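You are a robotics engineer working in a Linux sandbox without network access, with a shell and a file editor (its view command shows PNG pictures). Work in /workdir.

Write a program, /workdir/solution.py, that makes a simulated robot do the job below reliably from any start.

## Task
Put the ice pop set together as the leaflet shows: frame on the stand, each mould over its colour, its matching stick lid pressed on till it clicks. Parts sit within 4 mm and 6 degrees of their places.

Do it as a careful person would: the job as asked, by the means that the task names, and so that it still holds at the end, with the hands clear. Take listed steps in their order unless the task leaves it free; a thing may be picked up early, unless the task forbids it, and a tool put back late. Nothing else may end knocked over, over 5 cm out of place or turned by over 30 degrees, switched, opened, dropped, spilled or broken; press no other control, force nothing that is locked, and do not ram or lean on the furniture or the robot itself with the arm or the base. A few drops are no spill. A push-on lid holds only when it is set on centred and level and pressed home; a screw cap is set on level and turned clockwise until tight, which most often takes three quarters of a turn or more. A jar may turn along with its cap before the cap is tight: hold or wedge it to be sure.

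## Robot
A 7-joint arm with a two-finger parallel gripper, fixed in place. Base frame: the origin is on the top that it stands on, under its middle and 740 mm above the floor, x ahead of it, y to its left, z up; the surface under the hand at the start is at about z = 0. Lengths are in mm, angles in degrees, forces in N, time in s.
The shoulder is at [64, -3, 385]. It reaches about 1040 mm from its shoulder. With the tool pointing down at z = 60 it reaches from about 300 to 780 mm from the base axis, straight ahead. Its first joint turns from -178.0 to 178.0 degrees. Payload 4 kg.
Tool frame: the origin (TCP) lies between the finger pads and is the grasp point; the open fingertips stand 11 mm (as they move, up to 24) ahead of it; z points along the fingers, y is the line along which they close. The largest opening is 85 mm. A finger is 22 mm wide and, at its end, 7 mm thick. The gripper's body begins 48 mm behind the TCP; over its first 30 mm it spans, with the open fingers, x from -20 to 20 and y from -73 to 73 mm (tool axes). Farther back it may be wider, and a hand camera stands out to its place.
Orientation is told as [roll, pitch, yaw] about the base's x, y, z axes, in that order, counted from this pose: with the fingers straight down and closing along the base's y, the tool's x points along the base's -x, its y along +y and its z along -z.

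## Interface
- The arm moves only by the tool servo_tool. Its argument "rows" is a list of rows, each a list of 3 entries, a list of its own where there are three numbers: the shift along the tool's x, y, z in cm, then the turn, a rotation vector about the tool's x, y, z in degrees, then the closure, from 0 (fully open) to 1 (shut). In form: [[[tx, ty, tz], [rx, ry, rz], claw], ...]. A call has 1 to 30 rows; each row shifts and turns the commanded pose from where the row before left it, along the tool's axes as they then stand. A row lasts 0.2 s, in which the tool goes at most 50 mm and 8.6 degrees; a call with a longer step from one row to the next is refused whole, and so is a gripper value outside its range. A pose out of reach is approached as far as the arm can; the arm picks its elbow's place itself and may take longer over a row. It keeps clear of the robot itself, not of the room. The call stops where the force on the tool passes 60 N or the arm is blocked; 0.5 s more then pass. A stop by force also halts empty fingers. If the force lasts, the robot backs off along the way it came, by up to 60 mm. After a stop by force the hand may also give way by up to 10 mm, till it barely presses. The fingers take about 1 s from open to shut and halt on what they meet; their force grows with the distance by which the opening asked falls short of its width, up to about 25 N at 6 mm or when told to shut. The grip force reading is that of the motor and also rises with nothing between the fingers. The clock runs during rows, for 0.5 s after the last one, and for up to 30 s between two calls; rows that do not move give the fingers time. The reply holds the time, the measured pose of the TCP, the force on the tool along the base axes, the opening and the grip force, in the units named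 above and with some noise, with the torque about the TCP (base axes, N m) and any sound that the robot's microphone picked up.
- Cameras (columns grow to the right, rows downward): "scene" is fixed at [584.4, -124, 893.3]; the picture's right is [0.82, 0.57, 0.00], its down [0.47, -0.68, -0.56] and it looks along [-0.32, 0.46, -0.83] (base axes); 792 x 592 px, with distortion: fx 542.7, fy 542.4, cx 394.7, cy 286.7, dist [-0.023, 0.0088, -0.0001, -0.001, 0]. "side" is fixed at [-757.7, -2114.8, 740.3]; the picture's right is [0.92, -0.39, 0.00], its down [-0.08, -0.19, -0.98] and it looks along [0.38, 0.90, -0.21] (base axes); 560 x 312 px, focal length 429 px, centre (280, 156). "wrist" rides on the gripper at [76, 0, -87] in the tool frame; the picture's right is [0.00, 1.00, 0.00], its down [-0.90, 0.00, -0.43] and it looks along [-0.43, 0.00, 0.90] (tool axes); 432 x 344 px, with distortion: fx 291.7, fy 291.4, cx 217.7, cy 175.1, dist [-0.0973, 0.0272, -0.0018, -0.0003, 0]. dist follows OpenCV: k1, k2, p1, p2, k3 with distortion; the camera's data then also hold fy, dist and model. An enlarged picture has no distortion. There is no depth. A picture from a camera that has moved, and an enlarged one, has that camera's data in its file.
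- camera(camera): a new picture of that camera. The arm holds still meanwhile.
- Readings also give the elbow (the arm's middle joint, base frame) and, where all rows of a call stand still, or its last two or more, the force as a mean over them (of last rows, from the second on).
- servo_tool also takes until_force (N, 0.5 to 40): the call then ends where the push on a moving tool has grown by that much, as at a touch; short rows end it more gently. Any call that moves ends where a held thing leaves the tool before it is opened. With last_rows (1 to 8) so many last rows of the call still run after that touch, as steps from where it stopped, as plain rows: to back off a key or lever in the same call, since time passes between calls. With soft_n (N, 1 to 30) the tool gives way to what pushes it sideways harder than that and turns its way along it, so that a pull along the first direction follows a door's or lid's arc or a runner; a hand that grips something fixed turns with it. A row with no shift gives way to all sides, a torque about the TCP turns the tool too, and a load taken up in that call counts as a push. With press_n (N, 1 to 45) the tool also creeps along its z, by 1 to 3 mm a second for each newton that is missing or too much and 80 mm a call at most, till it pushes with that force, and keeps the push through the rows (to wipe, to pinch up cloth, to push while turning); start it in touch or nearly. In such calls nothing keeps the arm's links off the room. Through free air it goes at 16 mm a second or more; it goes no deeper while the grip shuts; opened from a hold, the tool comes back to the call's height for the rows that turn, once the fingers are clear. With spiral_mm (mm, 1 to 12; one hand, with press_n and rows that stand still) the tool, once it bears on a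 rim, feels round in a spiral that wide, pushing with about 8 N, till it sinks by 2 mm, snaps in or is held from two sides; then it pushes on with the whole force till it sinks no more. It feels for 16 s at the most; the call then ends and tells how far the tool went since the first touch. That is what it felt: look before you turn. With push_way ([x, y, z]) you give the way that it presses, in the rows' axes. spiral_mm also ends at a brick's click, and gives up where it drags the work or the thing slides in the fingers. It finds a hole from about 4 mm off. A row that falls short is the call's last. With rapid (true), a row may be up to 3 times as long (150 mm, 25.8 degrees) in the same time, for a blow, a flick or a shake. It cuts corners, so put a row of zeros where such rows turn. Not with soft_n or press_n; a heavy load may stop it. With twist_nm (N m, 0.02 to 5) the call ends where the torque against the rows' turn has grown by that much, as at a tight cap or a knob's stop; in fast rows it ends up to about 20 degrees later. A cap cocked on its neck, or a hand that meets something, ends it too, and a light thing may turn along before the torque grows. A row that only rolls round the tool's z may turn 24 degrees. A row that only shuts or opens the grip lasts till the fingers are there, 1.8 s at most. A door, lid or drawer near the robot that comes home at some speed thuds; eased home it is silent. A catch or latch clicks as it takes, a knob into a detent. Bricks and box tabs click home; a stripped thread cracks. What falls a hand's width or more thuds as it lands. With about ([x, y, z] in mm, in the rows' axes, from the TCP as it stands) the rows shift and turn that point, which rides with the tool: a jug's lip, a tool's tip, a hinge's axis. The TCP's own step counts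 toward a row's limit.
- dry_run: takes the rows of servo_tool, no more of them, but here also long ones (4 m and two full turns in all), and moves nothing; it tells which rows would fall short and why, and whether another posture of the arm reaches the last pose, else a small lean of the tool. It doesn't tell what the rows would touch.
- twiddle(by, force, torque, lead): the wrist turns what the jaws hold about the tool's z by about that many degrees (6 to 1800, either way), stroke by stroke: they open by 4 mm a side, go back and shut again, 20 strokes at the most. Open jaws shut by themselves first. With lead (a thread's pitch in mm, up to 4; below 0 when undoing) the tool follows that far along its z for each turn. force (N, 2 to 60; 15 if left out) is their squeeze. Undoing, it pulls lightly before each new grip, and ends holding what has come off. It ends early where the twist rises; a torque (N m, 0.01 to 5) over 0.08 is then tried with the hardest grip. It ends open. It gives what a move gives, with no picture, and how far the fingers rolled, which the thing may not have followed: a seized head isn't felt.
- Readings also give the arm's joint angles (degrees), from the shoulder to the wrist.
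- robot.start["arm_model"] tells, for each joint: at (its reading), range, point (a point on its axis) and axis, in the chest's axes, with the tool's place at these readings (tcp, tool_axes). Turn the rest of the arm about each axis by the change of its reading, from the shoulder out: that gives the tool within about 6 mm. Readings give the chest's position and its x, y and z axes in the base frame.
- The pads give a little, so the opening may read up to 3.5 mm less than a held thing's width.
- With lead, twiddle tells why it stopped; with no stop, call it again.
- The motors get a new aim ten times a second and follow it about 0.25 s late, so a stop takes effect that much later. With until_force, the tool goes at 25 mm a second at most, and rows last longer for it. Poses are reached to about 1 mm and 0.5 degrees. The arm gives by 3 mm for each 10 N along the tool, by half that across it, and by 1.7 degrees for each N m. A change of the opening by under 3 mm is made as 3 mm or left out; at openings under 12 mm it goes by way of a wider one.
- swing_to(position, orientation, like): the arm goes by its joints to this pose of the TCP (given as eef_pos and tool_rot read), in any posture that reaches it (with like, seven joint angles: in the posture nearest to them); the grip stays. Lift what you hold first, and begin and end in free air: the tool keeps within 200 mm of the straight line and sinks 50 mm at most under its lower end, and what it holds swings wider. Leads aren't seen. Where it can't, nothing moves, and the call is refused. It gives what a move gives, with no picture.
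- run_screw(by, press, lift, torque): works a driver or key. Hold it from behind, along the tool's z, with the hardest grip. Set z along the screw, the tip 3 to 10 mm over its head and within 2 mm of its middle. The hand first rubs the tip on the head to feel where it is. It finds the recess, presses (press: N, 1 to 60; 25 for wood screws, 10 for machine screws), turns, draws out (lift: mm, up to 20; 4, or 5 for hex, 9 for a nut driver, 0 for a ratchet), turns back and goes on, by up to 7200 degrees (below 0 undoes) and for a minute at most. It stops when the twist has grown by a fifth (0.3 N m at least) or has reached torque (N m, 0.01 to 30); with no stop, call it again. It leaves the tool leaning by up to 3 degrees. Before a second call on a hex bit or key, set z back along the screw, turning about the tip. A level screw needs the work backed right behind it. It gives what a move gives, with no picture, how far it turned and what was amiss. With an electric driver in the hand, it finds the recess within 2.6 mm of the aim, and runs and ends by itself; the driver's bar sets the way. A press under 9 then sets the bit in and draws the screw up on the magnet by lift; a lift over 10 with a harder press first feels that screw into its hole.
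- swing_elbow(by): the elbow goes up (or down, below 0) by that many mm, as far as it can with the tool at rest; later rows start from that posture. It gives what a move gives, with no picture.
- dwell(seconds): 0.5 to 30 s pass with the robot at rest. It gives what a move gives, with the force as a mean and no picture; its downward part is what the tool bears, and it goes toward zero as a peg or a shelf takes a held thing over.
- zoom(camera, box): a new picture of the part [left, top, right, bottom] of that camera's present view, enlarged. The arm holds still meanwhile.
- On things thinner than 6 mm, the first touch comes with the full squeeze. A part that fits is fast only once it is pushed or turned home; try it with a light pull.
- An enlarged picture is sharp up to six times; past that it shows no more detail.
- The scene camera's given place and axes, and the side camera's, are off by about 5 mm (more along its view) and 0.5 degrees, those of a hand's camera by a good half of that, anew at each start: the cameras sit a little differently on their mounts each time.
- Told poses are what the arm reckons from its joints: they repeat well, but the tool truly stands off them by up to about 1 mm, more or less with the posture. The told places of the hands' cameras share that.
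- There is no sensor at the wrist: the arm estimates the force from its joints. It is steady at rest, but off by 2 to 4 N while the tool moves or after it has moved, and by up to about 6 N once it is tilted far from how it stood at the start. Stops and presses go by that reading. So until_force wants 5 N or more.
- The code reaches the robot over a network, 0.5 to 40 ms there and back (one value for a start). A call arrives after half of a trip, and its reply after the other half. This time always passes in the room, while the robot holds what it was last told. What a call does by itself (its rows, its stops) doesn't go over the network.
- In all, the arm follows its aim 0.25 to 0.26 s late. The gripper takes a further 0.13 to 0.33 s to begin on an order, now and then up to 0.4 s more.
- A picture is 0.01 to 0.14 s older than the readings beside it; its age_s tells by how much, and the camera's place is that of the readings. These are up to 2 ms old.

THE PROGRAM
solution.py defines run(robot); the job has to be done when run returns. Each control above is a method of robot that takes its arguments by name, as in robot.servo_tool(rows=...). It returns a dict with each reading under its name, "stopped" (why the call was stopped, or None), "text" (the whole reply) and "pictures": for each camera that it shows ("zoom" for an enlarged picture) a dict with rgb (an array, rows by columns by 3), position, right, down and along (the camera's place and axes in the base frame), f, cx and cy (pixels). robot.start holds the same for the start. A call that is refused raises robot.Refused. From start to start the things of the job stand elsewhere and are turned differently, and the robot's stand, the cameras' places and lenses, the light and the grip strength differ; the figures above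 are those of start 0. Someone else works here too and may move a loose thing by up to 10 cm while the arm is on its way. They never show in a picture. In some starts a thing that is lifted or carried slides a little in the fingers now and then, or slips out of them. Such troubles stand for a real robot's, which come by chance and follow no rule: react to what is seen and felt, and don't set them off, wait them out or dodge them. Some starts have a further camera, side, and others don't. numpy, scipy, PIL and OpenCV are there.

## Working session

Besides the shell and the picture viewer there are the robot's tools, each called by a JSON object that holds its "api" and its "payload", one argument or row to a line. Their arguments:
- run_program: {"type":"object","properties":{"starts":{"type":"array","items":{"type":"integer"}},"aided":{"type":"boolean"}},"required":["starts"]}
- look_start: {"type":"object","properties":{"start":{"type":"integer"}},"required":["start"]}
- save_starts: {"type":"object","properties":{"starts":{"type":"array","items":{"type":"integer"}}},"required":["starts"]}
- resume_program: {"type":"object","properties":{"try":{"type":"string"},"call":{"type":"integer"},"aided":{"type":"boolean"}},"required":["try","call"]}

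Start 0 reads:
t: 0.0
eef_pos: [283.9, 361.8, 349.0]
tool_rot: [0.0, 0.0, 0.1]
force: [0.0, 0.0, 0.0]
moment: [0.0, 0.0, 0.0]
grip_width: 85.3
grip_force: 0.1
joint angles: [54.8, 19.1, -4.4, 94.2, 1.6, 66.7, 120.4]
elbow: [144.0, 109.0, 783.0]
chest position: [0.0, -0.1, 384.8]
chest axes: [[1.0, 0.0004, 0.0], [-0.0004, 1.0, 0.0], [0.0, 0.0, 1.0]]
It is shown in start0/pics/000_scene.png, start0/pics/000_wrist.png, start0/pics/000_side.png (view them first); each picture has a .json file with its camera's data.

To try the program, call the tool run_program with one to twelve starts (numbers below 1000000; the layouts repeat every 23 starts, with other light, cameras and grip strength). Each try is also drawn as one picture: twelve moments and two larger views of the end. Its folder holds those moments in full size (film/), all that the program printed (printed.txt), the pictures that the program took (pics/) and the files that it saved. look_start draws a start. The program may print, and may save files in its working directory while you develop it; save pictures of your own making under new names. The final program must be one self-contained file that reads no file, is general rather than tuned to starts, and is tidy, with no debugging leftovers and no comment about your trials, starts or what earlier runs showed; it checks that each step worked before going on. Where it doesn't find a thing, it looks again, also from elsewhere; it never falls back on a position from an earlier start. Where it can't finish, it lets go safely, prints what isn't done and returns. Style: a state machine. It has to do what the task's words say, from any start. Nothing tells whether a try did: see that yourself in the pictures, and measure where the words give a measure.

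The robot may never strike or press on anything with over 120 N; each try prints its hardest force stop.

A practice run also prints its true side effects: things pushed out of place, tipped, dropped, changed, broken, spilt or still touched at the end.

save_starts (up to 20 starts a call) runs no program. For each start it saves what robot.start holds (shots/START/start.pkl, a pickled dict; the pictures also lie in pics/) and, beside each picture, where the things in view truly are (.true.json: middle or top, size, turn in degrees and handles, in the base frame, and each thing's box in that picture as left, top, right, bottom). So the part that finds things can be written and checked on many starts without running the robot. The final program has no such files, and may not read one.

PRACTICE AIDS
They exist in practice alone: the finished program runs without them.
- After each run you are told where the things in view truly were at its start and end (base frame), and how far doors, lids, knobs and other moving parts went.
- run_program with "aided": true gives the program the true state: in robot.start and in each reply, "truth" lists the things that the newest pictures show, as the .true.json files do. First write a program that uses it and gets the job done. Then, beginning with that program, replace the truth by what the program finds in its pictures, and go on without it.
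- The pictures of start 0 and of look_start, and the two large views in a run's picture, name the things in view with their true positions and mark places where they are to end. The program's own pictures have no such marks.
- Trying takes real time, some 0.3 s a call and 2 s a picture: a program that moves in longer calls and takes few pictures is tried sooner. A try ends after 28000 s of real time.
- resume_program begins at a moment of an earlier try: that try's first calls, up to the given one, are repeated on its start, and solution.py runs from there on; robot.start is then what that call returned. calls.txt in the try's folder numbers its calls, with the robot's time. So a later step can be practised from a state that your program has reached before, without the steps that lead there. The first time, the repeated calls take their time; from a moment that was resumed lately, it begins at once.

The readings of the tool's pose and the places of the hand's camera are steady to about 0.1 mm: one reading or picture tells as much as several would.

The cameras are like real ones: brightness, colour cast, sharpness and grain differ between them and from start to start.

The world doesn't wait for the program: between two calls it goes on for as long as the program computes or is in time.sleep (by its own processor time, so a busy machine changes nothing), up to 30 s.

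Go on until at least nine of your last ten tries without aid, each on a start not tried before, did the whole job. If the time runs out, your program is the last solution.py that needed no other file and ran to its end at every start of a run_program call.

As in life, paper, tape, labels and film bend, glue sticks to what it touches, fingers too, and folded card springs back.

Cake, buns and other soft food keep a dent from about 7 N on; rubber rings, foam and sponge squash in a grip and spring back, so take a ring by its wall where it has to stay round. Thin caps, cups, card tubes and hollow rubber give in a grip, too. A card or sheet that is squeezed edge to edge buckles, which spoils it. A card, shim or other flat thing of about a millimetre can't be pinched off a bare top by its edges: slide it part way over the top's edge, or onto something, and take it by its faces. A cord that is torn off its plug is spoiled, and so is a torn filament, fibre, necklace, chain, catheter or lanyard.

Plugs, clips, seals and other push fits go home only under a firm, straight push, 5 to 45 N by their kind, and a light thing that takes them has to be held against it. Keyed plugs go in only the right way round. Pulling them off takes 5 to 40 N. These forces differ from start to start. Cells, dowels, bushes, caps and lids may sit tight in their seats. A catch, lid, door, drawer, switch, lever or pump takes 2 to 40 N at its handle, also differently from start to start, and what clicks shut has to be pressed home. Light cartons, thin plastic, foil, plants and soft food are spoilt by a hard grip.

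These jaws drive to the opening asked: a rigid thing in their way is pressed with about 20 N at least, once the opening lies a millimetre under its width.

```bash
cd /workdir; ls -laR . | head -50; cat start0/pics/*.json; nproc; free -g; python3 -c "import numpy, scipy, cv2, PIL, sys; print(sys.version, numpy.__version__, scipy.__version__, cv2.__version__)"
```

```text
.:
total 16
drwxr-xr-x  4 agent agent 4096 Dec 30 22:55 .
drwxr-xr-x 22 root  root  4096 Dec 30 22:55 ..
drwxr-xr-x  2 agent agent 4096 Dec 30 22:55 pics
drwxr-xr-x  3 agent agent 4096 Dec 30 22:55 start0

./pics:
total 8
drwxr-xr-x 2 agent agent 4096 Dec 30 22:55 .
drwxr-xr-x 4 agent agent 4096 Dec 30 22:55 ..

./start0:
total 12
drwxr-xr-x 3 agent agent 4096 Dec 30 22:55 .
drwxr-xr-x 4 agent agent 4096 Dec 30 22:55 ..
drwxr-xr-x 2 agent agent 4096 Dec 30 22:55 pics

./start0/pics:
total 1072
drwxr-xr-x 2 agent agent   4096 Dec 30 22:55 .
drwxr-xr-x 3 agent agent   4096 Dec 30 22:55 ..
-rw-r--r-- 1 agent agent    272 Jan  1  1970 000_scene.json
-rw-r--r-- 1 agent agent 547411 Jan  1  1970 000_scene.png
-rw-r--r-- 1 agent agent    196 Jan  1  1970 000_side.json
-rw-r--r-- 1 agent agent 285909 Jan  1  1970 000_side.png
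-rw-r--r-- 1 agent agent    272 Jan  1  1970 000_wrist.json
-rw-r--r-- 1 agent agent 239180 Jan  1  1970 000_wrist.png
{"position": [584.4, -124.0, 893.3], "right": [0.8241, 0.5664, 0.0], "down": [0.4685, -0.6816, -0.562], "along": [-0.3184, 0.4632, -0.8271], "f": 542.7, "cx": 394.7, "cy": 286.7, "fy": 542.4, "dist": [-0.023, 0.0088, -0.0001, -0.001, 0], "model": "radial", "age_s": 0.107}{"position": [-757.7, -2114.8, 740.3], "right": [0.9228, -0.3852, 0.0], "down": [-0.079, -0.1893, -0.9787], "along": [0.377, 0.9032, -0.2051], "f": 428.6, "cx": 280.0, "cy": 156.0, "age_s": 0.097}{"position": [206.6, 361.3, 436.3], "right": [-0.0016, 1.0, 0.0013], "down": [0.9027, 0.0009, 0.4304], "along": [0.4304, 0.0018, -0.9027], "f": 291.7, "cx": 217.7, "cy": 175.1, "fy": 291.4, "dist": [-0.0973, 0.0272, -0.0018, -0.0003, 0], "model": "radial", "age_s": 0.099}2
               total        used        free      shared  buff/cache   available
Mem:               3           0           3           0           0           3
Swap:              0           0           0
3.13.15 (main, Aug  5 2026, 12:25:43) [GCC 15.3.0] 2.3.5 1.16.1 4.12.0
```

View /workdir/start0/pics/000_scene.png

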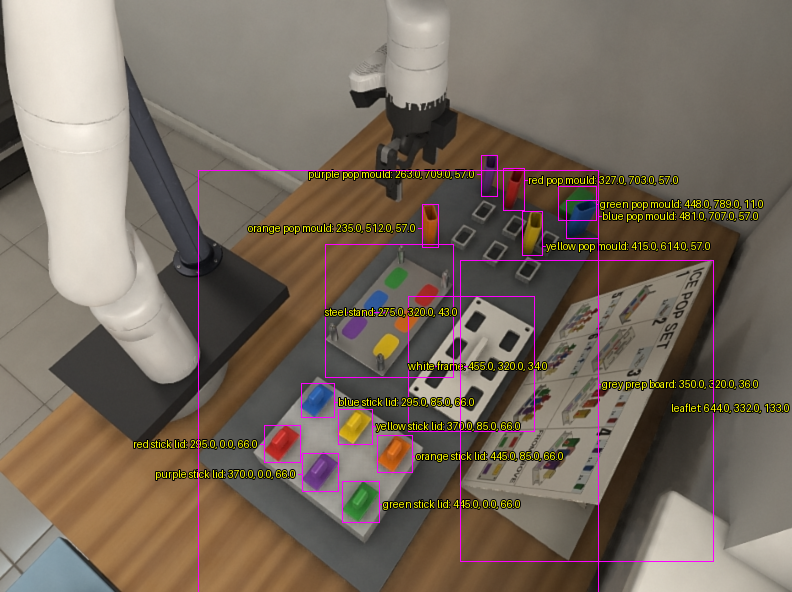

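View /workdir/start0/pics/000_wrist.png

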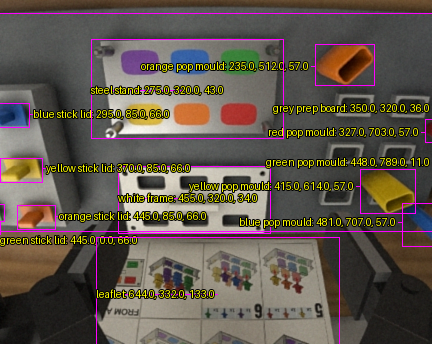

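View /workdir/start0/pics/000_side.png

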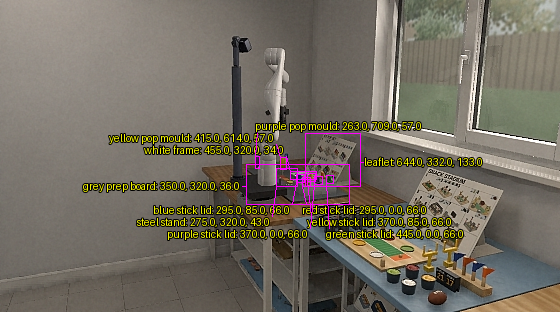

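{"api": "save_starts", "payload": {
  "starts": [0,1,2,3,4,5,6,7,8,9,10,11,12,13,14,15,16,17,18,19]
}}

```text
shots/0: start.pkl, pics/000_scene.true.json, pics/000_wrist.true.json, pics/000_side.true.json
shots/1: start.pkl, pics/000_scene.true.json, pics/000_wrist.true.json, pics/000_side.true.json
shots/2: start.pkl, pics/000_scene.true.json, pics/000_wrist.true.json, pics/000_side.true.json
shots/3: start.pkl, pics/000_scene.true.json, pics/000_wrist.true.json, pics/000_side.true.json
shots/4: start.pkl, pics/000_scene.true.json, pics/000_wrist.true.json, pics/000_side.true.json
shots/5: start.pkl, pics/000_scene.true.json, pics/000_wrist.true.json, pics/000_side.true.json
shots/6: start.pkl, pics/000_scene.true.json, pics/000_wrist.true.json, pics/000_side.true.json
shots/7: start.pkl, pics/000_scene.true.json, pics/000_wrist.true.json, pics/000_side.true.json
shots/8: start.pkl, pics/000_scene.true.json, pics/000_wrist.true.json, pics/000_side.true.json
shots/9: start.pkl, pics/000_scene.true.json, pics/000_wrist.true.json, pics/000_side.true.json
shots/10: start.pkl, pics/000_scene.true.json, pics/000_wrist.true.json, pics/000_side.true.json
shots/11: start.pkl, pics/000_scene.true.json, pics/000_wrist.true.json, pics/000_side.true.json
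shots/12: start.pkl, pics/000_scene.true.json, pics/000_wrist.true.json, pics/000_side.true.json
shots/13: start.pkl, pics/000_scene.true.json, pics/000_wrist.true.json, pics/000_side.true.json
shots/14: start.pkl, pics/000_scene.true.json, pics/000_wrist.true.json, pics/000_side.true.json
shots/15: start.pkl, pics/000_scene.true.json, pics/000_wrist.true.json, pics/000_side.true.json
shots/16: start.pkl, pics/000_scene.true.json, pics/000_wrist.true.json, pics/000_side.true.json
shots/17: start.pkl, pics/000_scene.true.json, pics/000_wrist.true.json, pics/000_side.true.json
shots/18: start.pkl, pics/000_scene.true.json, pics/000_wrist.true.json, pics/000_side.true.json
shots/19: start.pkl, pics/000_scene.true.json, pics/000_wrist.true.json, pics/000_side.true.json
```

{"api": "save_starts", "payload": {
  "starts": [20,21,22]
}}

```text
shots/20: start.pkl, pics/000_scene.true.json, pics/000_wrist.true.json, pics/000_side.true.json
shots/21: start.pkl, pics/000_scene.true.json, pics/000_wrist.true.json, pics/000_side.true.json
shots/22: start.pkl, pics/000_scene.true.json, pics/000_wrist.true.json, pics/000_side.true.json
```

```bash
cd /workdir; ls shots/0 shots/0/pics; python3 -c "
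import pickle,json
s=pickle.load(open('shots/0/start.pkl','rb'))
for k,v in s.items():
    if k=='pictures':
        for c,p in v.items(): print(c,{a:(b if a!='rgb' else b.shape) for a,b in p.items()})
    else: print(k,v)
"; cat shots/0/pics/000_scene.true.json
```

```text
shots/0:
pics
start.pkl

shots/0/pics:
000_scene.json
000_scene.png
000_scene.true.json
000_side.json
000_side.png
000_side.true.json
000_wrist.json
000_wrist.png
000_wrist.true.json
stopped None
text t: 0.0
eef_pos: [283.9, 361.8, 349.0]
tool_rot: [0.0, 0.0, 0.1]
force: [0.0, 0.0, 0.0]
moment: [0.0, 0.0, 0.0]
grip_width: 85.3
grip_force: 0.1
joint angles: [54.8, 19.1, -4.4, 94.2, 1.6, 66.7, 120.4]
elbow: [144.0, 109.0, 783.0]
chest position: [0.0, -0.1, 384.8]
chest axes: [[1.0, 0.0004, 0.0], [-0.0004, 1.0, 0.0], [0.0, 0.0, 1.0]]
t 0.0
eef_pos [283.9, 361.8, 349.0]
tool_rot [0.0, 0.0, 0.1]
force [0.0, 0.0, 0.0]
moment [0.0, 0.0, 0.0]
grip_width 85.3
grip_force 0.1
joint angles [54.8, 19.1, -4.4, 94.2, 1.6, 66.7, 120.4]
elbow [144.0, 109.0, 783.0]
chest position [0.0, -0.1, 384.8]
chest axes [[1.0, 0.0004, 0.0], [-0.0004, 1.0, 0.0], [0.0, 0.0, 1.0]]
scene {'position': array([ 584.4, -124. ,  893.3]), 'right': array([0.8241, 0.5664, 0.    ]), 'down': array([ 0.4685, -0.6816, -0.562 ]), 'along': array([-0.3184,  0.4632, -0.8271]), 'f': 542.7, 'cx': 394.7, 'cy': 286.7, 'fy': 542.4, 'dist': array([-0.023 ,  0.0088, -0.0001, -0.001 ,  0.    ]), 'model': 'radial', 'age_s': 0.107, 'rgb': (592, 792, 3)}
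wrist {'position': array([206.6, 361.3, 436.3]), 'right': array([-0.0016,  1.    ,  0.0013]), 'down': array([9.027e-01, 9.000e-04, 4.304e-01]), 'along': array([ 0.4304,  0.0018, -0.9027]), 'f': 291.7, 'cx': 217.7, 'cy': 175.1, 'fy': 291.4, 'dist': array([-0.0973,  0.0272, -0.0018, -0.0003,  0.    ]), 'model': 'radial', 'age_s': 0.099, 'rgb': (344, 432, 3)}
side {'position': array([ -757.7, -2114.8,   740.3]), 'right': array([ 0.9228, -0.3852,  0.    ]), 'down': array([-0.079 , -0.1893, -0.9787]), 'along': array([ 0.377 ,  0.9032, -0.2051]), 'f': 428.6, 'cx': 280.0, 'cy': 156.0, 'age_s': 0.097, 'rgb': (312, 560, 3)}
arm_model {'at': [54.78, 19.11, -4.45, 94.22, 1.57, 66.7, 120.43], 'range': [[-175.0, 175.0], [-126.0, 126.0], [-175.0, 175.0], [2.0, 145.0], [-175.0, 175.0], [-117.0, 117.0], [-175.0, 175.0]], 'point': [[60.0, 0.0, -128.3], [64.4, -3.1, 0.0], [109.3, 49.5, 198.8], [143.6, 109.0, 397.8], [235.0, 277.5, 315.6], [284.1, 361.5, 273.7], [283.9, 361.7, 106.3]], 'axis': [[0.0, 0.0, 1.0], [-0.8169, 0.5767, 0.0], [-0.1888, -0.2675, -0.9449], [-0.8567, 0.5152, 0.0254], [-0.4648, -0.7924, 0.3951], [-0.8625, 0.506, 0.0002], [-0.0001, -0.0004, 1.0]], 'slides': [False, False, False, False, False, False, False], 'tcp': [283.9, 361.7, -35.8], 'tool_axes': [[-1.0, -0.0006, -0.0001], [-0.0006, 1.0, 0.0004], [0.0001, 0.0004, -1.0]]}
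{"time_s": 0.0, "things": [{"name": "white frame", "centre": [455.0, 320.0, 34.0], "size": [236.0, 124.0, 24.0], "yaw": -90.0, "tilt": 0, "foot_top_z": [22.0, 46.0], "box": [408, 296, 534, 431]}, {"name": "red pop mould", "centre": [327.0, 703.0, 57.0], "size": [44.0, 24.0, 85.0], "yaw": -78.0, "tilt": 0, "foot_top_z": [14.0, 99.0], "box": [503, 168, 524, 210]}, {"name": "orange pop mould", "centre": [235.0, 512.0, 57.0], "size": [44.0, 24.0, 85.0], "yaw": 136.0, "tilt": 0, "foot_top_z": [14.0, 99.0], "box": [422, 204, 438, 247]}, {"name": "yellow pop mould", "centre": [415.0, 614.0, 57.0], "size": [44.0, 24.0, 85.0], "yaw": 114.0, "tilt": 0, "foot_top_z": [14.0, 99.0], "box": [522, 211, 542, 255]}, {"name": "green pop mould", "centre": [448.0, 789.0, 11.0], "size": [44.0, 24.0, 85.0], "yaw": -9.0, "tilt": 89, "foot_top_z": [-1.0, 24.0], "box": [558, 186, 596, 220]}, {"name": "blue pop mould", "centre": [481.0, 707.0, 57.0], "size": [44.0, 24.0, 85.0], "yaw": -123.0, "tilt": 0, "foot_top_z": [14.0, 99.0], "box": [566, 200, 598, 238]}, {"name": "purple pop mould", "centre": [263.0, 709.0, 57.0], "size": [44.0, 24.0, 85.0], "yaw": -65.0, "tilt": 0, "foot_top_z": [14.0, 99.0], "box": [481, 155, 497, 196]}, {"name": "red stick lid", "centre": [295.0, 0.0, 66.0], "size": [50.0, 30.0, 94.0], "yaw": -90.0, "tilt": 0, "foot_top_z": [19.0, 113.0], "box": [264, 425, 300, 462]}, {"name": "orange stick lid", "centre": [445.0, 85.0, 66.0], "size": [50.0, 30.0, 94.0], "yaw": -90.0, "tilt": 0, "foot_top_z": [19.0, 113.0], "box": [377, 435, 412, 472]}, {"name": "yellow stick lid", "centre": [370.0, 85.0, 66.0], "size": [50.0, 30.0, 94.0], "yaw": -90.0, "tilt": 0, "foot_top_z": [19.0, 113.0], "box": [338, 409, 372, 444]}, {"name": "green stick lid", "centre": [445.0, 0.0, 66.0], "size":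 [50.0, 30.0, 94.0], "yaw": -90.0, "tilt": 0, "foot_top_z": [19.0, 113.0], "box": [342, 481, 379, 522]}, {"name": "blue stick lid", "centre": [295.0, 85.0, 66.0], "size": [50.0, 30.0, 94.0], "yaw": -90.0, "tilt": 0, "foot_top_z": [19.0, 113.0], "box": [301, 383, 334, 417]}, {"name": "purple stick lid", "centre": [370.0, 0.0, 66.0], "size": [50.0, 30.0, 94.0], "yaw": -90.0, "tilt": 0, "foot_top_z": [19.0, 113.0], "box": [302, 453, 338, 491]}, {"name": "steel stand", "centre": [275.0, 320.0, 43.0], "size": [240.0, 130.0, 58.0], "yaw": -90.0, "tilt": 0, "foot_top_z": [14.0, 72.0], "box": [325, 244, 453, 377]}, {"name": "grey prep board", "centre": [350.0, 320.0, 36.0], "size": [820.0, 360.0, 72.0], "yaw": -90.0, "tilt": 0, "foot_top_z": [0.0, 72.0], "box": [198, 170, 598, 596]}, {"name": "leaflet", "centre": [644.0, 332.0, 133.0], "size": [420.0, 193.0, 265.0], "yaw": -91.0, "tilt": 0, "foot_top_z": [0.0, 265.0], "box": [460, 260, 713, 561]}]}
```

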